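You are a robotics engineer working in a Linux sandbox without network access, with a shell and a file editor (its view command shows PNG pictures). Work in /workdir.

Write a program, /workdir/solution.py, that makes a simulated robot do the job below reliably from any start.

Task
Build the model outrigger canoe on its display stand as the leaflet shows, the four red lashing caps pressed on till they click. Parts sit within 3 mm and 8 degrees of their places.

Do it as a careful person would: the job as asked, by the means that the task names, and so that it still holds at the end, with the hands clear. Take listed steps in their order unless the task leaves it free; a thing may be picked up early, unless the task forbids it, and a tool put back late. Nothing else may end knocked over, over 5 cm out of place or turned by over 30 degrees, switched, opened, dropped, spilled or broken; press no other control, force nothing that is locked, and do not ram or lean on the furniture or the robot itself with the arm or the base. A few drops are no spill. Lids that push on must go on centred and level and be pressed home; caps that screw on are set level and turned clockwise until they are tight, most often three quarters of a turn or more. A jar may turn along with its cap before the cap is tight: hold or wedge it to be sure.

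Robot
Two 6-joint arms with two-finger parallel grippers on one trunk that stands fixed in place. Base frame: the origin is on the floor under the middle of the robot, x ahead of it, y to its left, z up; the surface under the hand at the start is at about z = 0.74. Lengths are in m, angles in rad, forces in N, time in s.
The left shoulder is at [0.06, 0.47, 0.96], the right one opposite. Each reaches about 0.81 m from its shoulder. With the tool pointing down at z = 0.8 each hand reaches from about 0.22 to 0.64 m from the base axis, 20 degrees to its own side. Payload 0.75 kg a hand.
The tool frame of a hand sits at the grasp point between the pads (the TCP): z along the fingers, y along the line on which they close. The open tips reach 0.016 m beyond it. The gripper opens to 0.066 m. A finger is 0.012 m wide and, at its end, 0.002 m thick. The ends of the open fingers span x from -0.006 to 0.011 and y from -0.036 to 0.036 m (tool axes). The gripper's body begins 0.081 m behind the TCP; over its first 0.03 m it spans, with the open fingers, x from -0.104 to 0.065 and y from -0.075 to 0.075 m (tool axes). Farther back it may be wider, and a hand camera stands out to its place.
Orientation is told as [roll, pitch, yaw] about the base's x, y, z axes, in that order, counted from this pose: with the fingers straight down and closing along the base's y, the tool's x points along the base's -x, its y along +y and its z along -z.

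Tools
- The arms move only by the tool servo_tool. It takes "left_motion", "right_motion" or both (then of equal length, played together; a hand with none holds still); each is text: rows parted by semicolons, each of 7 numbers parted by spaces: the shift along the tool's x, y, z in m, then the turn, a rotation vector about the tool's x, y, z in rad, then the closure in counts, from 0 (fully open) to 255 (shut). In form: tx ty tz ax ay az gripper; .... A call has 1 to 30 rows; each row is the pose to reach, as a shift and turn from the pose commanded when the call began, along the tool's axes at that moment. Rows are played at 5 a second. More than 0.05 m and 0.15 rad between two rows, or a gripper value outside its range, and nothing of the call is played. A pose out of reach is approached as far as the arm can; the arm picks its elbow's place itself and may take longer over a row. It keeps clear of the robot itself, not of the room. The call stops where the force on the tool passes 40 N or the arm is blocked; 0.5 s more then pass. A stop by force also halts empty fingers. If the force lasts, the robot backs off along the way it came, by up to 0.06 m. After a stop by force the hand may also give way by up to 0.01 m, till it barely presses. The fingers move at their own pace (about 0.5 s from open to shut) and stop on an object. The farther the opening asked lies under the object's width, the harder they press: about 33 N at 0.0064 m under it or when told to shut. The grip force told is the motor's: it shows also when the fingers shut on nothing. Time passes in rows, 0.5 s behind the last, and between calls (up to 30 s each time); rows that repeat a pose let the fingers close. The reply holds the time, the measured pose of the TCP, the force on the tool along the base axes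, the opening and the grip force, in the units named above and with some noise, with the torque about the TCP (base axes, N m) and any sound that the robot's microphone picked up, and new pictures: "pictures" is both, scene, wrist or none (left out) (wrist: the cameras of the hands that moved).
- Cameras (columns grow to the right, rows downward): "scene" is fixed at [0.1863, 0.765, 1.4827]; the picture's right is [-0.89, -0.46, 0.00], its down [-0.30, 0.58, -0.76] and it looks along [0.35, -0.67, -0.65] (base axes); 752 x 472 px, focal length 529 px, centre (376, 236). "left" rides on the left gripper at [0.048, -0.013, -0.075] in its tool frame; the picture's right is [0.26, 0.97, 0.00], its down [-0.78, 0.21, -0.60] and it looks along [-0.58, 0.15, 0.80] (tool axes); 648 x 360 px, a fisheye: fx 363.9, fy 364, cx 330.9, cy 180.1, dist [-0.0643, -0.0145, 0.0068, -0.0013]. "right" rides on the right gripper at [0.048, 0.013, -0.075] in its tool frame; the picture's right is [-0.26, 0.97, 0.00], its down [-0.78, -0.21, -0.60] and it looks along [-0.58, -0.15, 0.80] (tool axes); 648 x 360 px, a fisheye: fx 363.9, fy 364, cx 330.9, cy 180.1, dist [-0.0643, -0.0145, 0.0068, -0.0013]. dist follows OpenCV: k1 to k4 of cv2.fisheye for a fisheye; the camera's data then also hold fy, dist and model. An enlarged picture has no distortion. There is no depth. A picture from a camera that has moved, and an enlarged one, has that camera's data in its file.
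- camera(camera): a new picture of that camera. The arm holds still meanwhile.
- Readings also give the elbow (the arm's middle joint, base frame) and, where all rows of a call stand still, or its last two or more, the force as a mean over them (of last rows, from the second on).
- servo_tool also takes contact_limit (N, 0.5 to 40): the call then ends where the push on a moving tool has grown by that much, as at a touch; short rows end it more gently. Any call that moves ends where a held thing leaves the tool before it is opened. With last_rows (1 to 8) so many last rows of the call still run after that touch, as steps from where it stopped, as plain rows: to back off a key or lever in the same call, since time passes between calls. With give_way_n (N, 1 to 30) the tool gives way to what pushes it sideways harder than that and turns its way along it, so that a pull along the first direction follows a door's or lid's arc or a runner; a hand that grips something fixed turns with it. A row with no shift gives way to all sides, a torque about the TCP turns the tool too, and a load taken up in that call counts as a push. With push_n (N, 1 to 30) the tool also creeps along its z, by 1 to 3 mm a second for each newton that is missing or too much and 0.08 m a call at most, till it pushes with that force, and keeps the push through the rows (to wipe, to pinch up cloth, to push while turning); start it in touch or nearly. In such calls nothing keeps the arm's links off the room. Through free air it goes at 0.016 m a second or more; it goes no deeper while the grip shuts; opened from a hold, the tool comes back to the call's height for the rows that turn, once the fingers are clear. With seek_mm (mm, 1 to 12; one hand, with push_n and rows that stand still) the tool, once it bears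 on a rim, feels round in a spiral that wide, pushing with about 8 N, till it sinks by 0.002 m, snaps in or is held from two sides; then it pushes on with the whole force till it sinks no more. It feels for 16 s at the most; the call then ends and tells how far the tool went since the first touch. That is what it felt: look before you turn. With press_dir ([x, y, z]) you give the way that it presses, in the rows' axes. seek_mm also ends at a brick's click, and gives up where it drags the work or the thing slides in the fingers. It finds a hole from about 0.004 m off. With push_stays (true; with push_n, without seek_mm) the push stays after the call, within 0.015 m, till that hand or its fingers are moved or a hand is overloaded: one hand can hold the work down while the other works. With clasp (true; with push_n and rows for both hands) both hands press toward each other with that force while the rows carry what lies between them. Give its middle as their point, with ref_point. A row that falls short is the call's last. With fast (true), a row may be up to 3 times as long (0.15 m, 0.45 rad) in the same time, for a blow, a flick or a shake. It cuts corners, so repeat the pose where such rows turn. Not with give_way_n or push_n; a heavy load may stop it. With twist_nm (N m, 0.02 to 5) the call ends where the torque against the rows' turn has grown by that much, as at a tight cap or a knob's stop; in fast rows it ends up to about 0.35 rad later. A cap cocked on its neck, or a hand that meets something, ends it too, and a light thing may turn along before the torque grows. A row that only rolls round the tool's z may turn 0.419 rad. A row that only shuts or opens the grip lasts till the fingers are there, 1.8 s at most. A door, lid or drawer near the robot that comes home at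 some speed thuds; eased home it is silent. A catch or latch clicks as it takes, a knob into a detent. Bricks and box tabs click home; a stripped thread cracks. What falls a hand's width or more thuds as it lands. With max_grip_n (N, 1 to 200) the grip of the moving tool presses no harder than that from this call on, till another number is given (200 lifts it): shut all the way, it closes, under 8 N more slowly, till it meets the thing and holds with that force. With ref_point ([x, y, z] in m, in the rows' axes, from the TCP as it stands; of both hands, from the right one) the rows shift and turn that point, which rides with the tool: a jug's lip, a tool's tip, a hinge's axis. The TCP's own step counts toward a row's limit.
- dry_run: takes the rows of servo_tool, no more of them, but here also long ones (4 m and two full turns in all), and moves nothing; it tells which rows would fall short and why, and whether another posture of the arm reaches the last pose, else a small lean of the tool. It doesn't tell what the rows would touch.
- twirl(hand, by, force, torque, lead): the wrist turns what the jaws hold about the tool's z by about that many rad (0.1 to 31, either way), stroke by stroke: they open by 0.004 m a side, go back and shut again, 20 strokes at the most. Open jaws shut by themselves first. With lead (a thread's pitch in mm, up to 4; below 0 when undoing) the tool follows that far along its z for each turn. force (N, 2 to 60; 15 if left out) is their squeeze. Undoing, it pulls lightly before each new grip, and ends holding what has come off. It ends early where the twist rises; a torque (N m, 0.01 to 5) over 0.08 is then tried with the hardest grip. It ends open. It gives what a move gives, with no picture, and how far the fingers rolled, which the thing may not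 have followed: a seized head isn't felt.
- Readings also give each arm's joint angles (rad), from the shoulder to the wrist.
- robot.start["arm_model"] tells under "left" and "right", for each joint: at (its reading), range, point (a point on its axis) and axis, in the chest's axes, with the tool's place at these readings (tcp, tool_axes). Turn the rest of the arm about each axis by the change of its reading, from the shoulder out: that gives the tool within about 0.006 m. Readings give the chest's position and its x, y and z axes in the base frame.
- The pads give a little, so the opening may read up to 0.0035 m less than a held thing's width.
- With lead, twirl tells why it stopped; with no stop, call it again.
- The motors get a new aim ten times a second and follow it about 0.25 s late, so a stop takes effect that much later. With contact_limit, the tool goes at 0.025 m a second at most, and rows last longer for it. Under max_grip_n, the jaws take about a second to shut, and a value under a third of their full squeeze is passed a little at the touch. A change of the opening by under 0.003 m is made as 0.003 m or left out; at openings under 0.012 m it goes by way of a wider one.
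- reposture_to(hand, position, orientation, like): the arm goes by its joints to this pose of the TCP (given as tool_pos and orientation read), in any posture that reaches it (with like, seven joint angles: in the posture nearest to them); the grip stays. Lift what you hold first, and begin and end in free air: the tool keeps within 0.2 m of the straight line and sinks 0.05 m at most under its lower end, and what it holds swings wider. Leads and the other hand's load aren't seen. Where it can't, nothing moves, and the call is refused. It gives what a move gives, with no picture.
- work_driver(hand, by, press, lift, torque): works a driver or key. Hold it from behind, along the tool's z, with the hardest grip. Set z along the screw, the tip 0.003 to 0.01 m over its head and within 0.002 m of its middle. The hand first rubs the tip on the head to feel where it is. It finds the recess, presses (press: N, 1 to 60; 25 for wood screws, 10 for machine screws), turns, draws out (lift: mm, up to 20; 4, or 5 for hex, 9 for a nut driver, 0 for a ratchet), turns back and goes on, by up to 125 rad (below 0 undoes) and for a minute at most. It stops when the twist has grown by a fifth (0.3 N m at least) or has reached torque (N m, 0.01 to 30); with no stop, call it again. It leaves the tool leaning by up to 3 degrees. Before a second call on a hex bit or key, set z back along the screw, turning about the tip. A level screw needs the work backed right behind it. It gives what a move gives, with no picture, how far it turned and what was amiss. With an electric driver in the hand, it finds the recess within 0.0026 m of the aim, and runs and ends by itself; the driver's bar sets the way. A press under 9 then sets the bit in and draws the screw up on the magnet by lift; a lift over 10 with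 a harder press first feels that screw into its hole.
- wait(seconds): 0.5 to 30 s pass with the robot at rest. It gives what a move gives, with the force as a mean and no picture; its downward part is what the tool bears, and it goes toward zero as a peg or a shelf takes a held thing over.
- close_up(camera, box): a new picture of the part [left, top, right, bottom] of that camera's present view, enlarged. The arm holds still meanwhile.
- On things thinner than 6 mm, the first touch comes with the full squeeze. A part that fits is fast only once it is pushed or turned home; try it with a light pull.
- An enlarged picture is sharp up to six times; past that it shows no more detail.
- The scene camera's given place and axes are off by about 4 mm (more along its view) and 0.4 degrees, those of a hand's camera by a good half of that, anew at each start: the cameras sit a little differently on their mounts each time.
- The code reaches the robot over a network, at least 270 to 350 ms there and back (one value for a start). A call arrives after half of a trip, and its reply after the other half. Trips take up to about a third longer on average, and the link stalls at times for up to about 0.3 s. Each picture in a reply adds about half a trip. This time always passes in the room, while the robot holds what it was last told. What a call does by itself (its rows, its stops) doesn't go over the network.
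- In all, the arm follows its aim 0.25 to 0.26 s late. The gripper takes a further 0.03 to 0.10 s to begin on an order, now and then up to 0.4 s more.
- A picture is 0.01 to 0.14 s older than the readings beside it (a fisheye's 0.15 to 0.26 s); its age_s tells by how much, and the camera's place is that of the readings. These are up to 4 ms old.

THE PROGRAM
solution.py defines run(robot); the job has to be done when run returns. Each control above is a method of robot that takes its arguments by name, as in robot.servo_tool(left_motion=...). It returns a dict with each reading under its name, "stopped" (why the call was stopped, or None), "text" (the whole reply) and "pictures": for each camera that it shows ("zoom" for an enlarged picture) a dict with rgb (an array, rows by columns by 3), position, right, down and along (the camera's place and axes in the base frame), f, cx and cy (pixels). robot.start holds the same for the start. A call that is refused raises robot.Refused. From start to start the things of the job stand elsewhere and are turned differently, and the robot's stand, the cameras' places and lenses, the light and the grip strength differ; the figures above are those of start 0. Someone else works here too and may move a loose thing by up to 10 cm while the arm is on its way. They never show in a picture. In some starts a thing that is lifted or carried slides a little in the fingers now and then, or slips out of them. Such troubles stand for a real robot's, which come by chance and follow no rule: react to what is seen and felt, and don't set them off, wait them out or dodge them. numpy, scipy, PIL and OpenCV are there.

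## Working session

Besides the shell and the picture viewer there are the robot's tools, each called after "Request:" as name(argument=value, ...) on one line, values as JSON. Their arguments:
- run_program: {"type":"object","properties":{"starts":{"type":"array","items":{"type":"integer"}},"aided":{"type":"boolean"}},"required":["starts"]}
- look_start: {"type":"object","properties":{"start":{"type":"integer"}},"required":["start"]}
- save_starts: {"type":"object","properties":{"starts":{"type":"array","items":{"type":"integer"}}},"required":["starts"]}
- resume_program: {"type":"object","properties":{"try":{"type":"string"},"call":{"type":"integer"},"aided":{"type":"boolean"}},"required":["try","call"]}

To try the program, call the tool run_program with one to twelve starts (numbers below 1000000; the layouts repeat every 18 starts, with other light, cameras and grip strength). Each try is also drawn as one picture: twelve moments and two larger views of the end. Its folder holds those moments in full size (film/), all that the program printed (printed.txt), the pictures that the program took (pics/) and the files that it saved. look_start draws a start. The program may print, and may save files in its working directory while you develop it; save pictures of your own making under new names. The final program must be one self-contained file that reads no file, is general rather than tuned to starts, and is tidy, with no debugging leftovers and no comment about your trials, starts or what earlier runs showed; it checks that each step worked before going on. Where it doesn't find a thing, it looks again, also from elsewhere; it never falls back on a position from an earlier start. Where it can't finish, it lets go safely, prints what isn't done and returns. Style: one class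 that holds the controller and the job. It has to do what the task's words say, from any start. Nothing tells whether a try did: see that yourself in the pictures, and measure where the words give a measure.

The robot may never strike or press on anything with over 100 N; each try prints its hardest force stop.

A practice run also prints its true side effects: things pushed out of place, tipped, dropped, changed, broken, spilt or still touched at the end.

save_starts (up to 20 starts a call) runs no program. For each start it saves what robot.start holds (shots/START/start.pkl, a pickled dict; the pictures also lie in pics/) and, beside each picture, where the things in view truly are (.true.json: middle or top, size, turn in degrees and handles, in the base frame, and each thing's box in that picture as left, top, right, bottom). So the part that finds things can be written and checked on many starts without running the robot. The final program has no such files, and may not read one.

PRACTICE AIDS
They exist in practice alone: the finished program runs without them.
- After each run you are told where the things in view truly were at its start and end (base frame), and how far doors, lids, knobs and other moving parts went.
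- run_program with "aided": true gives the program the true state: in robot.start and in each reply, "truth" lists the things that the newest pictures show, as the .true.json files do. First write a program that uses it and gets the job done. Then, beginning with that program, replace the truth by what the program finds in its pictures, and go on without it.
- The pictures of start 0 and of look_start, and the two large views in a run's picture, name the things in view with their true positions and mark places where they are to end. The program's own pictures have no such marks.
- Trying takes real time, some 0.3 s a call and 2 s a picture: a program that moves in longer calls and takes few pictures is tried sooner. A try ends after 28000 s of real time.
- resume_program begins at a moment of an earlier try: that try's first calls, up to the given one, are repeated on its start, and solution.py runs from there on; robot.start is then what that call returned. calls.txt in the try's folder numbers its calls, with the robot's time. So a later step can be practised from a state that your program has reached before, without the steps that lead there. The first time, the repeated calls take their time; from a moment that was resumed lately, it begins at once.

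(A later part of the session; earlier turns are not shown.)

```bash
cd /workdir; cat src/geo.py src/forms.py src/shapes.py
```

```text
import itertools
import math
from types import SimpleNamespace as Record

import cv2
import numpy as np
from scipy.spatial import ConvexHull, cKDTree
from scipy.spatial.transform import Rotation

# ------------------------------------------------------------------ geometry

MM = 1e-3
X, Y, Z = np.eye(3)
DOWN = np.diag([-1.0, 1.0, -1.0])
TABLE = 0.74
norm = np.linalg.norm


def unit(v):
    return v / np.maximum(norm(v, axis=-1, keepdims=True), 1e-12)


def rotation(vector):
    return cv2.Rodrigues(np.asarray(vector, float))[0]


def swing(a, b):
    """The least rotation that turns the direction a into b."""
    axis = np.cross(a, b)
    return rotation(unit(axis if norm(axis) > 1e-9 else np.cross(a, X if abs(a[0]) < 0.9 else Y)) * math.atan2(norm(axis), a @ b))


def frame(R=np.eye(3), p=(0, 0, 0)):
    T = np.eye(4)
    T[:3, :3], T[:3, 3] = R, p
    return T


def placed(x=0, y=0, z=0, yaw=0):
    """A frame at a place given in mm, turned about the vertical."""
    return frame(rotation(Z * yaw), np.array([x, y, z]) * MM)


def inverse(T):
    return frame(T[:3, :3].T, -T[:3, :3].T @ T[:3, 3])


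def apply(T, points):
    return points @ T[:3, :3].T + T[:3, 3]


def shifted(T, shift):
    T = T.copy()
    T[..., :3, 3] += shift
    return T


def twist(d):
    """The frame for six numbers: a shift and a rotation vector."""
    return frame(rotation(d[3:]), d[:3])


def untwist(T):
    return np.concatenate([T[:3, 3], Rotation.from_matrix(T[:3, :3]).as_rotvec()])


def adjoint(T):
    """Carries a twist from the frame T into its parent frame."""
    (x, y, z), A = T[:3, 3], np.zeros((6, 6))
    A[:3, :3] = A[3:, 3:] = T[:3, :3]
    A[:3, 3:] = np.array([[0, -z, y], [z, 0, -x], [-y, x, 0]]) @ T[:3, :3]
    return A


def between(A, B, share):
    d = untwist(inverse(A) @ B)
    return A @ twist(d * share)


def angle(A, B):
    """The angle by which the frames A and B are turned against each other."""
    return math.acos(min(1, max(-1, ((A[:3, :3] * B[:3, :3]).sum() - 1) / 2)))


def heading(T):
    return math.atan2(T[1, 0], T[0, 0])


def spread(shift, turn):
    """The covariance of a twist from its standard deviations (mm, rad)."""
    return np.diag(np.r_[np.broadcast_to(shift, 3) * MM, np.broadcast_to(turn, 3)] ** 2)


# ------------------------------------------------------------------ the arms

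HANDS = ("left", "right")
OTHER = {"left": "right", "right": "left"}
SIDE = {"left": 1, "right": -1}
SHOULDER = {hand: np.array([0.06, 0.47 * SIDE[hand], 0.96]) for hand in HANDS}
UPPER_ARM, FOREARM, HAND = np.array([0.06, 0, 0.3]), 0.3, 0.2
JOINT_RANGE = np.array([[-2.0, -1.7, 0.35, -2.9, 0.22, -2.98], [2.0, 1.19, 3.0, 2.9, 2.16, 2.98]])


def links(hand, q):
    """The frames of the six joints, and last that of the tool."""
    s = -SIDE[hand]
    steps = ((Z * s, SHOULDER[hand]), (Y, 0 * Z), (Y, UPPER_ARM), (Z * s, Z * FOREARM), (Y, 0 * Z), (Z * s, 0 * Z))
    frames = [np.eye(4)]
    for (axis, offset), turn in zip(steps, q):
        frames.append(frames[-1] @ frame(rotation(axis * turn), offset))
    return np.array(frames[1:] + [frames[-1] @ frame(p=Z * HAND)])


def tool_at(hand, q):
    return links(hand, q)[-1]


def jacobian(hand, q):
    """The tool's twist, in its own frame, per turn of each joint."""
    *joints, tool = links(hand, q)
    back, s = inverse(tool), -SIDE[hand]
    return np.array([adjoint(back @ T)[:, k] * sign for T, k, sign in zip(joints, (5, 4, 4, 5, 4, 5), (s, 1, 1, s, 1, s))]).T


def joints_for(hand, T):
    """The joint angles, elbow up, that put the tool at T (one pose or many) or stretch the arm toward it."""
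    x, y, z = np.moveaxis(T[..., :3, 3] - T[..., :3, 2] * HAND - SHOULDER[hand], -1, 0)
    upper, out, s = norm(UPPER_ARM), np.hypot(x, y), -SIDE[hand]
    far = np.minimum(np.hypot(out, z) + 1e-9, upper + FOREARM - 1e-6)
    yaw, slope = np.arctan2(y, x), np.arctan2(out, z)
    lift = slope - np.arccos(np.minimum((upper**2 + far**2 - FOREARM**2) / (2 * upper * far), 1)) - math.atan2(UPPER_ARM[0], UPPER_ARM[2])
    pitch = slope + np.arccos(np.maximum((FOREARM**2 + far**2 - upper**2) / (2 * FOREARM * far), -1))
    rx, ry, rz = np.moveaxis(T[..., :3, :3], (-2, -1), (0, 1))
    rx, ry = np.cos(yaw) * rx + np.sin(yaw) * ry, np.cos(yaw) * ry - np.sin(yaw) * rx
    rx, rz = np.cos(pitch) * rx - np.sin(pitch) * rz, np.sin(pitch) * rx + np.cos(pitch) * rz
    bend = np.arccos(np.clip(rz[2], -1, 1))
    return np.stack([s * yaw, lift, pitch - lift, s * np.arctan2(ry[2], rx[2]), bend, s * np.arctan2(rz[1], -rz[0])], -1)


def leeway(q):
    """How far the nearest joint is from the end of its usable range."""
    return np.minimum(q - JOINT_RANGE[0], JOINT_RANGE[1] - q).min(-1)
from geo import *

# ------------------------------------------------------------------ shapes (given in mm)

FACES = 26


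def loft(rings, tone=None, lumps=None):
    """A piece through rings of corners: its edges (two ends, two face normals) and its convex lumps."""
    V = np.array(rings, float) * MM
    W = np.roll(V, -1, 1)
    ends = np.cross(V, W).sum(1)[:, None] + 0 * V
    N = unit(np.concatenate([-ends[:1], np.cross(W[1:] - V[:-1], V[1:] - W[:-1]), ends[-1:]]))
    N = N * np.sign((ends[0, 0] + ends[-1, 0]) @ (V[-1].mean(0) - V[0].mean(0)))
    around = np.stack([V, W, N[:-1], N[1:]], 2).reshape(-1, 4, 3)
    along = np.stack([V[:-1], V[1:], N[1:-1], np.roll(N[1:-1], 1, 1)], 2).reshape(-1, 4, 3)
    lumps = [V[:, corners] for corners in lumps] if lumps else [V[i:i + 2] for i in range(len(V) - 1)]
    return Record(edges=np.concatenate([around, along]), lumps=[lump.reshape(-1, 3) for lump in lumps], tone=tone)


def oblong(x0, x1, y0, y1, z):
    return [(x0, y0, z), (x1, y0, z), (x1, y1, z), (x0, y1, z)]


def circle(x, y, z, radius, count=24):
    turn = np.arange(count) * 2 * np.pi / count
    return np.c_[x + radius * np.cos(turn), y + radius * np.sin(turn), np.full(count, z)]


def box(x0, x1, y0, y1, z0, z1, tone=None):
    return loft([oblong(x0, x1, y0, y1, z0), oblong(x0, x1, y0, y1, z1)], tone)


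def lathe(x, y, profile, tone=None):
    return loft([circle(x, y, z, radius) for radius, z in profile], tone)


def peg(x, radius, foot, top, tone=None):
    return lathe(x, 0, [(radius, foot), (radius, top - 2.2), (radius - 1, top)], tone)


def slab(outline, half, tone=None, lumps=None):
    return loft([[(x, y, z) for x, z in outline] for y in (-half, half)], tone, lumps)


def boat(stations, section, deck, tone):
    """A body with a flat deck, alike at both ends, from stations (x, half width, keel height)."""
    section = [*section, *[(-a, b) for a, b in section[::-1]]]
    return loft([[(end * x, w * a, keel + (deck - keel) * b) for a, b in section]
                 for end in (-1, 1) for x, w, keel in stations[::end]], tone)


def mark(points, normal=Z, closed=True):
    """A line on a surface, such as the rim of a hole."""
    P = np.array(points, float) * MM
    N = np.broadcast_to(normal, P.shape)
    edges = np.stack([P, np.roll(P, -1, 0), N, 0 * N], 1)
    return Record(edges=edges if closed else edges[:-1], lumps=[], tone=None)


def dots(centres, radius, half):
    """Round inlays on both faces of a slab."""
    return [mark(circle(x, z, side * half, radius, 12)[:, [0, 2, 1]], side * Y) for x, z in centres for side in (-1, 1)]


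def largest_faces(hull):
    a, b, c = hull.points[hull.simplices.T]
    _, first, face = np.unique(hull.equations[:, :3].round(2) + 0.0, axis=0, return_index=True, return_inverse=True)
    return hull.equations[first[np.argsort(-np.bincount(face.ravel(), norm(np.cross(b - a, c - a), axis=1)))[:FACES]]]


def shape(*pieces, cuts=()):
    """Joins pieces to a shape; edges within the boxes in cuts are left out."""
    edges = np.concatenate([piece.edges for piece in pieces])
    lumps = [lump for piece in pieces for lump in piece.lumps]
    tones = [piece.tone for piece in pieces for _ in piece.lumps]
    planes, skin = np.tile([0, 0, 0, -1.0], (len(lumps), FACES, 1)), []
    for i, lump in enumerate(lumps):
        hull = ConvexHull(lump)
        faces = largest_faces(hull)
        planes[i, :len(faces)] = faces
        for corners, plane in zip(lump[hull.simplices], hull.equations):
            n = int(norm(corners - np.roll(corners, 1, 0), axis=1).max() / (4 * MM)) + 1
            u, v = np.triu_indices(n + 1)
            points = np.c_[u, v - u, n - v] / n @ corners
            skin.append(np.c_[points, np.tile([*plane[:3], i], (len(points), 1))])
    skin = np.concatenate(skin)
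    skin = skin[np.unique((skin[:, :3] / (4 * MM)).round(), axis=0, return_index=True)[1]]
    centres = np.array([(lump.min(0) + lump.max(0)) / 2 for lump in lumps])
    corners = np.concatenate(lumps)
    centre, hull = (corners.min(0) + corners.max(0)) / 2, ConvexHull(corners)
    bounds = np.r_[np.c_[np.eye(3), -corners.max(0)], np.c_[-np.eye(3), corners.min(0)]]
    return Record(edges=edges, sharp=(edges[:, 2] * edges[:, 3]).sum(1) < 0.8, cuts=np.reshape(cuts, (-1, 3, 2)) * MM,
                  planes=planes, centres=centres, radii=np.array([norm(p - c, axis=1).max() for p, c in zip(lumps, centres)]),
                  skin=skin[:, :3], normals=skin[:, 3:6], tones=np.array(tones, object)[skin[:, 6].astype(int)],
                  hull=np.r_[largest_faces(hull), bounds], corners=corners[hull.vertices],
                  centre=centre, radius=norm(corners - centre, axis=1).max())
from forms import *


def stand_shape():
    board, thick = 12, 3.5
    pieces = [box(-150, 150, -175 / 2, 175 / 2, 0, board, "blue")]
    for s in (-1, 1):
        for x, y, outer, low, high, bed, top in ((60, 55, 28.2, 20.5, 24.0, 24.8, 34.0), (50, -61, 18.5, 10.1, 16.4, 25.5, 34.7)):
            x0, x1 = s * x - thick, s * x + thick
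            pieces.append(box(x0, x1, y - outer, y + outer, board, bed, "dark"))
            pieces += [loft([oblong(x0, x1, y + k * low, y + k * outer, bed), oblong(x0, x1, y + k * high, y + k * outer, top)], "dark") for k in (-1, 1)]
        x, y, radius, top = s * 128.3, -5.3, 9.3, 30.3
        pieces += [lathe(x, y, [(radius, board), (radius, top)]), mark(circle(x, y, top, 4.0))]
    return shape(*pieces)


def hull_shape():
    deck, beam, well, notch = 39.4, 23.4, (68.7, 14.3), 7.2
    stations = [(70, beam, 0), (110, 21.8, 0), (140, 19.4, 1.1), (165, 16.2, 4.8), (185, 13.0, 14.7), (205, 7.3, 25.5)]
    pieces = [boat(stations, [(0.64, 0), (0.89, 0.29), (1, 1)], deck, "rust"), mark(oblong(-well[0], well[0], -well[1], well[1], deck))]
    for (x, a, b), s in itertools.product(((128, 4.5, 4.5), (178, 7.1, 3.6)), (-1, 1)):
        pieces.append(mark(oblong(s * x - a, s * x + a, -b, b, deck)))
    pieces += [peg(x, 3.0, deck, 59, "pale") for x in (-85, 85)]
    for x, j, k in itertools.product((-46, 0, 46), (-1, 1), (-1, 1)):
        pieces.append(mark([(x + j * notch, k * well[1], deck), (x + j * notch, k * beam, deck)], closed=False))
    return shape(*pieces, cuts=[(x - 7, x + 7, -30, 30, 38, 42) for x in (-46, 0, 46)])


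def float_shape():
    deck, post, top = 17.6, 5.7, 38.7
    stations = [(90, 10.3, 0), (115, 9.5, 0), (135, 6.8, 4.9), (150, 2.5, 11.2)]
    pieces = [boat(stations, [(0.55, 0), (0.88, 0.22), (1, 0.65), (0.72, 1)], deck, "pale")]
    for x in (-85, 85):
        pieces += [lathe(x, 0, [(post, deck), (post, top)], "dark"), peg(x, 3.0, top, 59, "pale")]
    return shape(*pieces)


def seat_shape():
    half, length, key, step, top = 7.0, 25.9, 14.1, 8.9, 21.3
    return shape(box(-half, half, -length, length, step, top, "pale"), box(-half, half, -key, key, 0, step, "pale"))


def boom_shape():
    half, length, top, hole = 7.1, 74.8, 8.8, 3.3
    return shape(box(-half, half, -length, length, 0, top, "orange"), peg(0, 2.7, top, 19),
                 *[mark(circle(0, y, top, hole)) for y in (-58, 58)])


def cap_shape():
    radius = 7.8
    return shape(lathe(0, 0, [(radius, 0), (radius, 16)], "red"))


def platform_shape():
    length, half, top, hole = 97.9, 23.0, 8.0, 3.0
    return shape(box(-length, length, -half, half, 0, top, "yellow"), *[peg(x, 2.6, top, 19) for x in (-36, 36)],
                 *[mark(circle(x, 0, top, hole)) for x in (-85, 85)])


def tiki_shape():
    return shape(lathe(0, 0, [(10.5, 0), (9.7, 13.8), (10.7, 18.3), (8.1, 24.0), (10.8, 28.5), (10.8, 41.6), (8.0, 47.3)], "dark"))


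def drum_shape():
    radius, band, top = 12.4, 26, 29.4
    return shape(lathe(0, 0, [(12.2, 0), (9.8, 6.2), (11.8, 11.6), (radius, band)]), lathe(0, 0, [(radius, band), (radius, top)], "white"))


def tenon():
    length, half = 7.3, 3.1
    return box(-length, length, -half, half, -15.2, 0, "dark")


def prow_shape():
    half = 5.8
    outline = [(-13.7, 0), (11.7, 0), (11.8, 5.7), (-11.6, 14.6), (-40.2, 20.9), (-52.4, 30.4), (-58.0, 25.7), (-64.5, 21.5), (-54.8, 15.0), (-34.2, 6.9)]
    return shape(slab(outline, half, "dark", [[0, 1, 2, 3, 9], [3, 4, 8, 9], [4, 5, 6, 8], [6, 7, 8]]), tenon(), *dots([(-53.0, 23.3)], 2.4, half))


def stern_shape():
    half = 5.9
    outline = [(-12.1, 0), (12.3, 0), (26.5, 20.2), (32.6, 50.6), (34.4, 76.6), (19.3, 76.6), (16.1, 50.6), (7.1, 26.7), (-13.2, 8.2)]
    return shape(slab(outline, half, "dark", [[0, 1, 2, 7, 8], [2, 3, 6, 7], [3, 4, 5, 6]]), tenon(),
                 *dots([(16.9, 26.4), (24.5, 47.6), (27.1, 66.8)], 3.5, half))


def paddle_shape():
    radius, blade = 3.2, [(3.8, 62.0), (10.8, 80.5), (9.9, 97.5), (4.2, 108.2)]
    outline = [*blade, (0, 110), *[(-x, z) for x, z in blade[::-1]]]
    return shape(lathe(0, 0, [(radius, 0), (radius, 68)], "orange"), slab(outline, 2.1, "orange"))


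def sail_shape(mast, cloth, tone):
    post = loft([oblong(-w, w, -w, w, z) for w, z in mast], "dark")
    return shape(post, slab(cloth, 1, tone, [[0, 1, 2, 8, 9, 10], [2, 3, 5, 6, 7, 8], [3, 4, 5]]))


def large_sail_shape():
    cloth = [(4, 55.2), (3, 228.8), (24.5, 210.7), (49.1, 224.0), (69.4, 265.0), (88.9, 209.4), (88.0, 161.2), (80.0, 120.4), (58.3, 81.3), (38.8, 64.2), (20.3, 58.3)]
    return sail_shape([(4, 0), (4.1, 60), (2.4, 235.4)], cloth, "beige")


def small_sail_shape():
    cloth = [(4, 53.9), (3, 166.1), (18.5, 148.0), (36.1, 161.0), (52.0, 205.0), (63.4, 170.1), (64.2, 139.8), (60.8, 106.8), (48.6, 79.9), (27.6, 63.7), (14.9, 57.3)]
    return sail_shape([(4, 0), (3.8, 60), (1.9, 173.0)], cloth, "red")


def rack_shape(length, half, top):
    return shape(box(-length, length, -half, half, 0, top, "pale"))


def paddle_rack_shape():
    return rack_shape(60.3, 15.0, 20.7)


def post_rack_shape():
    return rack_shape(95.4, 16.0, 18.5)


def sail_rack_shape():
    return rack_shape(85.5, 18.2, 18.1)


def rail_shape():
    half, length, cross, top = 4.7, 61.2, 30.4, 4.4
    return shape(box(-half, half, -length, length, 0, top, "pale"), *[box(-cross, cross, y - half, y + half, 0, top, "pale") for y in (-length, length)])


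def finger_shape(side):
    rings = [(-1.5, 8.7, 0.01, 1.5, 16), (-22.0, 23.5, 5.5, 20.0, -40), (-31, 31, 7, 27, -62)]
    return shape(loft([oblong(x0, x1, side * y0, side * y1, z) for x0, x1, y0, y1, z in rings]), cuts=[(-99, 99, -99, 99, -99, -12)])
```

```bash
cd /workdir; cat src/sight.py src/body.py src/kit.py
```

```text
from shapes import *

# ------------------------------------------------------------------ edges in pictures

DIRECTIONS = 12
CHANNELS = np.array([[0.35, 0.45, 0.2], [1.5, -1.5, 0], [0.55, 0.55, -1.1]], np.float32)


def camera_frame(picture):
    u, _, v = np.linalg.svd(np.array([picture["right"], picture["down"], picture["along"]]).T)
    return frame(u @ v, picture["position"])


def make_view(picture):
    """A pinhole picture as log brightness and two log colour ratios."""
    rgb = np.asarray(picture["rgb"])
    image = np.log(cv2.GaussianBlur(rgb.astype(np.float32), (0, 0), 0.8) + 14) @ CHANNELS.T
    image[..., 1:] = cv2.GaussianBlur(image[..., 1:], (0, 0), 0.8)
    return Record(rgb=rgb, image=image, f=picture["f"], centre=np.array([picture["cx"], picture["cy"]]) - 0.5,
                  size=np.array(rgb.shape[1::-1]), distances=None)


def project(view, points):
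    return points[..., :2] / np.maximum(points[..., 2:], 1e-3) * view.f + view.centre


def inside(view, points):
    pixels = project(view, points)
    return (points[..., 2] > 0.03) & (pixels > 4).all(-1) & (pixels < view.size - 5).all(-1)


def hidden(form, T, points, grow):
    """Which camera-frame points the shape at T hides, with its faces moved out by grow."""
    back = inverse(T)
    eye, rays = back[:3, 3], points @ T[:3, :3]
    lengths = norm(rays, axis=1)
    rays = rays / lengths[:, None]
    centres, radii = form.centres - eye, form.radii + max(grow, 0)
    at = rays @ centres.T
    ray, lump = np.nonzero(((centres**2).sum(1) - at**2 < radii**2) & (at - radii < lengths[:, None]) & (at + radii > 0))
    hit = np.zeros(len(points), bool)
    if len(ray):
        planes = form.planes[lump]
        slope = np.einsum("npk,nk->np", planes[..., :3], rays[ray])
        cross = (grow - planes[..., :3] @ eye - planes[..., 3]) / np.where(slope == 0, 1e-12, slope)
        enter, leave = np.where(slope < 0, cross, 0).max(1), np.where(slope >= 0, cross, np.inf).min(1)
        hit[ray[enter < np.minimum(leave, lengths[ray] - 0.3 * MM)]] = True
    return hit


def unhidden(points, keep, covers):
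    for form, T, grow in covers:
        if len(keep):
            keep = keep[~hidden(form, T, points[keep], grow)]
    return keep


def thinned(items, count):
    return items if len(items) <= count else items[np.linspace(0, len(items) - 1, count).astype(int)]


def outline(view, form, T, covers=(), count=300):
    """Points on those edges of the shape at T (camera frame) that the view should show."""
    E = form.edges
    to_eye = unit(inverse(T)[:3, 3] - (E[:, 0] + E[:, 1]) / 2)
    one, two = (E[:, 2] * to_eye).sum(1), (E[:, 3] * to_eye).sum(1)
    rim = ((one > 0) != (two > 0)) & (E[:, 3].any(1) | (one > 0.2))
    edge = np.nonzero(rim | (one > 0.05) & (two > 0.05) & form.sharp)[0]
    a, b = apply(T, E[edge, 0]), apply(T, E[edge, 1])
    lengths = norm(np.cross(b - a, unit(a + b)), axis=1) * view.f / np.maximum((a + b)[:, 2] / 2, 0.04)
    run = np.r_[0, np.cumsum(lengths)]
    at = np.arange(2, run[-1], 4)
    k = np.searchsorted(run, at) - 1
    edge, share = edge[k], (at - run[k]) / lengths[k]
    local = E[edge, 0] + share[:, None] * (E[edge, 1] - E[edge, 0])
    points = apply(T, local)
    shown = inside(view, points)
    for cut in form.cuts:
        shown &= ~((local > cut[:, 0]) & (local < cut[:, 1])).all(1)
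    keep = thinned(unhidden(points, thinned(np.nonzero(shown)[0], 2 * count), [(form, T, -0.2 * MM), *covers]), count)
    edge, points = edge[keep], points[keep]
    ways = unit(E[edge, 1] - E[edge, 0])
    pixels = project(view, points)
    along = unit(project(view, points + 1e-4 * ways @ T[:3, :3].T) - pixels)
    return Record(edge=edge, share=share[keep], local=local[keep], ways=ways, points=points, pixels=pixels, normals=along[:, ::-1] * [-1, 1])


def pixel_motion(view, points):
    """The motion in pixels of camera-frame points per twist of them in that frame."""
    x, y, z = points.T
    gain = view.f / z
    per_shift = np.stack([np.c_[gain, 0 * z, -gain * x / z], np.c_[0 * z, gain, -gain * y / z]], 1)
    return np.concatenate([per_shift, np.cross(points[:, None], per_shift)], 2)


def edge_distances(view):
    """For each direction, every pixel's distance to the nearest edge of that direction."""
    if view.distances is None:
        smooth = cv2.GaussianBlur(view.image, (0, 0), 0.9)
        gx, gy = (cv2.Sobel(smooth, cv2.CV_32F, *order, scale=1 / 8) for order in ((1, 0), (0, 1)))
        a, b, c = (gx * gx).sum(2), (gx * gy).sum(2), (gy * gy).sum(2)
        turn, size = np.arctan2(2 * b, a - c) / 2, 8000 * np.sqrt((a + c + np.hypot(a - c, 2 * b)) / 2)
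        low = max(100, 3.2 * np.median(size[::4, ::4]))
        edges = cv2.Canny(*[np.clip(size * f(turn), -32000, 32000).astype(np.int16) for f in (np.cos, np.sin)], low, 1.7 * low, L2gradient=True) > 0
        aligned = [np.abs((turn * DIRECTIONS / np.pi - i + DIRECTIONS / 2) % DIRECTIONS - DIRECTIONS / 2) < 1.1 for i in range(DIRECTIONS)]
        view.distances = np.stack([np.minimum(cv2.distanceTransform((~(edges & m)).astype(np.uint8), cv2.DIST_L2, 3), 250) for m in aligned])
    return view.distances


def closeness(view, pixels, normals, tolerance):
    """From 1 where a point lies on an edge of its direction down to 0 at the tolerance."""
    direction = np.round(np.arctan2(normals[..., 1], normals[..., 0]) * DIRECTIONS / np.pi).astype(int) % DIRECTIONS
    at = np.round(pixels).astype(int)
    held = np.clip(at, 0, view.size - 1)
    near = 1 - (edge_distances(view)[direction, held[..., 1], held[..., 0]] / tolerance) ** 2
    return np.where((at == held).all(-1), np.maximum(near, 0), 0.15)


def hunt(view, pixels, normals, motion, covariance, budget=8000):
    """Searches, from coarse to fine, for the change that lays pixels + motion @ change on edges."""
    some = thinned(np.arange(len(pixels)), 160)
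    pixels, normals, motion = pixels[some], normals[some], motion[some]
    variance, axes = np.linalg.eigh(covariance)
    basis = axes * np.sqrt(np.maximum(variance, 0))
    across = np.einsum("ni,nij->nj", normals, motion) @ basis
    variance, axes = np.linalg.eigh(across.T @ across / len(pixels))
    basis, reach = basis @ axes[:, :-9:-1], np.sqrt(np.maximum(variance[:-9:-1], 1e-9))
    if reach[0] < 1.2:
        return np.zeros(len(basis))
    moves, step = (motion @ basis).astype(np.float32), 2.0
    while np.prod(2 * np.floor(3 * reach / step + 0.3) + 1) > budget:
        step *= 1.1
    grid = np.meshgrid(*[np.arange(-n, n + 1) * step / r for r, n in zip(reach, np.floor(3 * reach / step + 0.3))])
    tries = np.stack(grid, -1).reshape(-1, len(reach))
    tries, random = tries[(tries**2).sum(1) < 14], np.random.default_rng(0)
    while True:
        moved = pixels + (moves @ tries.T.astype(np.float32)).transpose(2, 0, 1)
        score = closeness(view, moved, normals, 1.5 * step + 1).mean(1) - 0.005 * (tries**2).sum(1)
        if step < 1.6:
            return basis @ tries[score.argmax()]
        best, rest = [], tries[np.argsort(-score)[:400]]
        while len(rest) and len(best) < 24:
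            best.append(rest[0])
            rest = rest[norm((rest - rest[0]) * reach, axis=1) > 0.8 * step]
        scatter = random.normal(size=(len(best), 60, len(reach))) * np.minimum(0.45 * step / reach, 0.6)
        tries, step = np.concatenate([best, (np.array(best)[:, None] + scatter).reshape(-1, len(reach))]), step * 0.65


def crossings(view, pixels, normals, reach):
    """The offsets and strengths of the edges that cross each point's normal."""
    steps = np.arange(-reach - 2, reach + 3, dtype=np.float32)
    lines = [cv2.remap(view.image, ((pixels + a * normals[:, ::-1] * [1, -1])[:, None] + steps[:, None] * normals[:, None]).astype(np.float32),
                       None, cv2.INTER_LINEAR, borderMode=cv2.BORDER_REPLICATE) for a in (-3, -1.5, 0, 1.5, 3)]
    mean = sum(lines) / len(lines)
    slope, sideways = norm(mean[:, 2:] - mean[:, :-2], axis=2) / 2, norm(lines[3] - lines[1], axis=2)[:, 2:-2] / 3
    a, b, c = slope[:, :-2], slope[:, 1:-1], slope[:, 2:]
    peak = (b >= a) & (b > c)
    offsets = steps[2:-2] + np.where(peak, (a - c) / np.minimum(2 * (a - 2 * b + c), -1e-9), 0)
    return offsets, peak * np.clip((b - 0.008) / 0.05, 0, 1) * np.clip(1.6 - 2 * sideways / (b + 1e-6), 0, 1)


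def nearest_crossing(offsets, strengths, expected, width):
    """For each point the likeliest of its crossings, and how far to trust it."""
    odds = strengths * np.exp(-0.5 * ((offsets - expected[:, None]) / width) ** 2)
    best = np.arange(len(odds)), odds.argmax(1)
    return offsets[best], odds[best] / (odds.sum(1) + 0.15)
from sight import *

# ------------------------------------------------------------------ the gripper

FINGERS = {side: finger_shape(side) for side in (-1, 1)}
PAD = np.array([3.5, 0, 11]) * MM
WIDEST = 0.066
CLOSURES = ([0, 0.0099, 0.019, 0.035, 0.05, WIDEST], [255, 220, 180, 120, 60, 0])
STIFFNESS = np.array([43, 265, 227, 10.4, 37, 10.4])
WOBBLE = np.array([1.5, 2, 2, 3, 3, 3]) * 1e-3
# Friction leaves each joint this far from its aim (rad), after turning backward and forward.
LAG = np.array([[3, 50, 13, 3.5, 5, 3], [-3, 3, 3, -3, -6, -2.5]]) * 1e-3


def gripper_body(hand):
    """The rail, wrist, motor and camera."""
    y = -13 * SIDE[hand]
    return [box(-23, 23, -79, 79, -109, -74), box(-37, 32, -34, 34, -225, -100), box(-110, -37, -26, 26, -149, -97), box(23, 69, y - 15, y + 15, -99, -72)]


JAWS = [*[loft([oblong(-2, 9, 0, s * 2, 16), oblong(-32, 32, s * 5, s * 28, -62)]) for s in (-1, 1)],
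        *[box(-32, 32, s * 5, s * 28, -80, -62) for s in (-1, 1)]]
BODY = {hand: shape(*gripper_body(hand)) for hand in HANDS}
GRIPPER = {hand: shape(*JAWS, *gripper_body(hand)) for hand in HANDS}
GRIPPER_SIDES = np.array([-1, 1, -1, 1, 0, 0, 0, 0])
GRIPPER_SLACK = np.array([0, 0, 2, 2, 4, 4, 4, 3]) * MM
LIMBS = {1: shape(box(-30, 85, -55, 55, -30, 325)), 2: shape(box(-28, 28, -42, 42, -25, 300))}


def gripper_gap(hand, points, opening):
    """The least gap between the gripper and points in the tool's frame."""
    near = points[(np.abs(points - [-0.02, 0, -0.1]) < [0.125, 0.115, 0.155]).all(1)]
    if not len(near):
        return 0.03
    planes = GRIPPER[hand].planes[:, :6]
    reach = planes[..., 3] - planes[..., 1] * GRIPPER_SIDES[:, None] * opening / 2 - GRIPPER_SLACK[:, None]
    return (planes[..., :3].reshape(-1, 3) @ near.T + reach.reshape(-1, 1)).reshape(-1, 6, len(near)).max(1).min()


def gripper_points(hand, opening, step=1):
    """Points on the gripper's surface, in the tool's frame."""
    return np.concatenate([BODY[hand].skin[::6 * step**2], *[form.skin[::step] + Y * side * opening / 2 for side, form in FINGERS.items()]])


def tip_height(T, opening):
    """How high the lowest corner of the fingertips is."""
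    x, y, z, height = np.moveaxis(T[..., 2, :], -1, 0)
    return height + z * 0.016 + np.minimum(x * -0.002, x * 0.009) - np.abs(y) * (opening / 2 + 0.002)


def body_height(hand, T):
    return (T[..., 2, :3] @ BODY[hand].corners.T).min(-1) + T[..., 2, 3]


def spread_for(width):
    """The opening with which the fingers go around something of this width."""
    return np.minimum(WIDEST, width + 13 * MM)


def raised(T, width):
    """A grasp's pose, moved up a little where the fingertips would touch the table."""
    return shifted(T, np.clip(TABLE + 1.5 * MM - tip_height(T, spread_for(width)), 0, 5 * MM)[..., None] * Z)
from body import *

# ------------------------------------------------------------------ the kit


def site(point, closing, up, width, most=120, turns=1):
    """The grasps at a point of a part: the pads close along closing, and the tool leans from -up about that line."""
    grasps = []
    for lean, flip, turn in itertools.product(np.radians(np.arange(-most, most + 1, 12)), (1, -1), range(turns)):
        spin = rotation(up * np.pi * turn / turns)
        y, z = spin @ unit(np.array(closing)) * flip, spin @ rotation(unit(np.array(closing)) * lean) @ -up
        R = np.c_[np.cross(y, z), y, z]
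        grasps.append(Record(T=frame(R, np.array(point) * MM - R @ PAD), point=np.array(point) * MM, width=width * MM))
    return grasps


def edgewise(point, closing, width):
    """The grasps on the edges of a flat part, which are the only ones while it lies on a face."""
    return [grasp for side in (-1, 1) for grasp in site(point, closing, side * Y, width, 48)]


def rest(form, weight_at, down):
    """The pose on a table, with its weight over the origin, of a shape that lies on the face its weight bears on along down."""
    faces = ConvexHull(form.corners).equations
    heights = -faces[:, :3] @ weight_at - faces[:, 3]
    face = np.argmax(faces[:, :3] @ down / heights)
    R = swing(faces[face, :3], -Z)
    return frame(R, Z * heights[face] - R @ weight_at)


def kind(form, turns, weight_at, downs, *sites):
    """A kind of part: its shape, the turns about z that leave it alike, its centre of mass, how it can lie and its grasps."""
    grasps = [grasp for grasps in sites for grasp in grasps
              if min(gripper_gap(hand, apply(inverse(grasp.T), form.skin), grasp.width + 6 * MM) for hand in HANDS) > 0]
    turns, weight_at = np.array([placed(yaw=2 * np.pi * i / turns) for i in range(turns)]), np.array(weight_at) * MM
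    return Record(form=form, turns=turns, weight_at=weight_at, grasps=grasps, rests=[rest(form, weight_at, down) for down in downs],
                  gaps={}, tools=np.array([turns @ grasp.T for grasp in grasps]), widths=np.array([[grasp.width] for grasp in grasps]))


def sail_sites(heights):
    return [site((0, 0, z), Y, Z, 8 if z < 100 else 6) for z in heights] + [edgewise((0, 0, 42), X, 8)]


KINDS = {
    "stand": kind(stand_shape(), 1, (0, 0, 7), [-Z], *[site((s * x, y, 24), Y, Z, width, 48) for s in (-1, 1) for x, y, width in ((50, -61, 37), (60, 55, 56.4))]),
    "float": kind(float_shape(), 2, (0, 0, 11), [-Z, Y], *[site((x, 0, 9), Y, Z, 20.6, 72) for x in (0, 24)]),
    "hull": kind(hull_shape(), 2, (0, 0, 20), [-Z, Y], *[site((x, 0, 25), Y, Z, 45.5, 60) for x in (0, 23)]),
    "seat": kind(seat_shape(), 2, (0, 0, 12), [-Z, X, Z], *[site((0, y, 14), X, Z, 14, 180) for y in (0, 17)], site((0, 0, 16.5), Y, Z, 51.8, 180)),
    "boom": kind(boom_shape(), 2, (0, 0, 4.5), [-Z, X, unit(Z + X * 0.9)], *[site((0, y, 6), X, Z, 14.2, 180) for y in (0, 28)]),
    "cap": kind(cap_shape(), 24, (0, 0, 8), [-Z, Z, X], site((0, 0, 10), Y, Z, 15.6, 180)),
    "platform": kind(platform_shape(), 2, (0, 0, 4), [-Z, unit(Z + Y * 0.4)], *[site((x, 0, 6), Y, Z, 46, 72) for x in (0, 20, 60)]),
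    "tiki": kind(tiki_shape(), 1, (0, 0, 24), [-Z, X, Y, -X, -Y], site((0, 0, 35), Y, Z, 21.6, 96, 8), site((0, 0, 9), Y, Z, 20.2, 120, 2)),
    "drum": kind(drum_shape(), 24, (0, 0, 16), [-Z, Z, X], site((0, 0, 19), Y, Z, 24.4, 180)),
    "prow": kind(prow_shape(), 1, (-20, 0, 9), [Y, -Y], *[site((x, 0, z), Y, Z, 11.6) for x, z in ((-6, 8), (-28, 12), (-52, 22))],
                 edgewise((-24, 0, 10.5), (0.27, 0, 0.96), 13.5), edgewise((-42, 0, 16), (0.45, 0, 0.89), 11.5)),
    "stern": kind(stern_shape(), 1, (15, 0, 26), [Y, -Y], *[site((x, 0, z), Y, Z, 11.6) for x, z in ((8, 14), (20, 36), (26, 62))],
                  edgewise((21, 0, 38), (0.96, 0, -0.27), 17)),
    "paddle": kind(paddle_shape(), 2, (0, 0, 70), [Y], site((0, 0, 88), Y, Z, 4.2), site((0, 0, 50), Y, Z, 6.4), edgewise((0, 0, 50), X, 6.4)),
    "large_sail": kind(large_sail_shape(), 1, (25, 0, 130), [Y, -Y], *sail_sites((80, 130, 200))),
    "small_sail": kind(small_sail_shape(), 1, (17, 0, 100), [Y, -Y], *sail_sites((75, 105, 140))),
    "paddle_rack": kind(paddle_rack_shape(), 2, (0, 0, 2), [-Z]),
    "post_rack": kind(post_rack_shape(), 2, (0, 0, 2), [-Z]),
    "sail_rack": kind(sail_rack_shape(), 2, (0, 0, 2), [-Z]),
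    "rail": kind(rail_shape(), 2, (0, 0, 2), [-Z]),
}


def leaflet():
    """The steps in the leaflet's order.

    Each has a part's place on the stand (mm), how deep the part goes in, and its joints: the step that holds it there
    and the point of the part that first engages.
    """
    steps = []

    def step(name, place, depth, *joints):
        steps.append(Record(kind=name, T=placed(*place), depth=depth * MM, thing=None, done=False, clicked=False,
                            hosts=[host for host, _ in joints], points=np.array([point for _, point in joints]) * MM))
        return steps[-1]

    keel, foot = 22, (0, 0, 0)
    deck = keel + 40
    stand = step("stand", (0, 0, 0), 0)
    outrigger = step("float", (0, -61, keel), 12, (stand, (-50, 0, 0)), (stand, (50, 0, 0)))
    hull = step("hull", (0, 55, keel), 12, (stand, (-60, 0, 0)), (stand, (60, 0, 0)))
    for x in (46, 0, -46):
        step("seat", (x, 55, deck - 13.2), 13.2, (hull, foot))
    booms = [step("boom", (x, -3, deck), 19, (hull, (0, 58, 0)), (outrigger, (0, -58, 0))) for x in (85, -85)]
    for host, x in itertools.product((hull, outrigger), (85, -85)):
        step("cap", (x, host.T[1, 3] / MM, deck + 8.8), 10.2, (host, foot))
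    platform = step("platform", (0, -3, deck + 8.8), 10.2, (booms[0], (85, 0, 0)), (booms[1], (-85, 0, 0)))
    step("tiki", (-36, -3, deck + 16.8), 11, (platform, foot))
    step("drum", (36, -3, deck + 16.8), 11, (platform, foot))
    step("prow", (-178, 55, deck), 15.2, (hull, (0, 0, -15.2)))
    step("stern", (178, 55, deck), 15.2, (hull, (0, 0, -15.2)))
    for x in (128.3, -128.3):
        step("paddle", (x, -5.3, 12), 18.3, (stand, foot))
    step("large_sail", (-128, 55, deck - 20), 20, (hull, foot))
    step("small_sail", (128, 55, deck - 20), 20, (hull, foot))
    return steps
```

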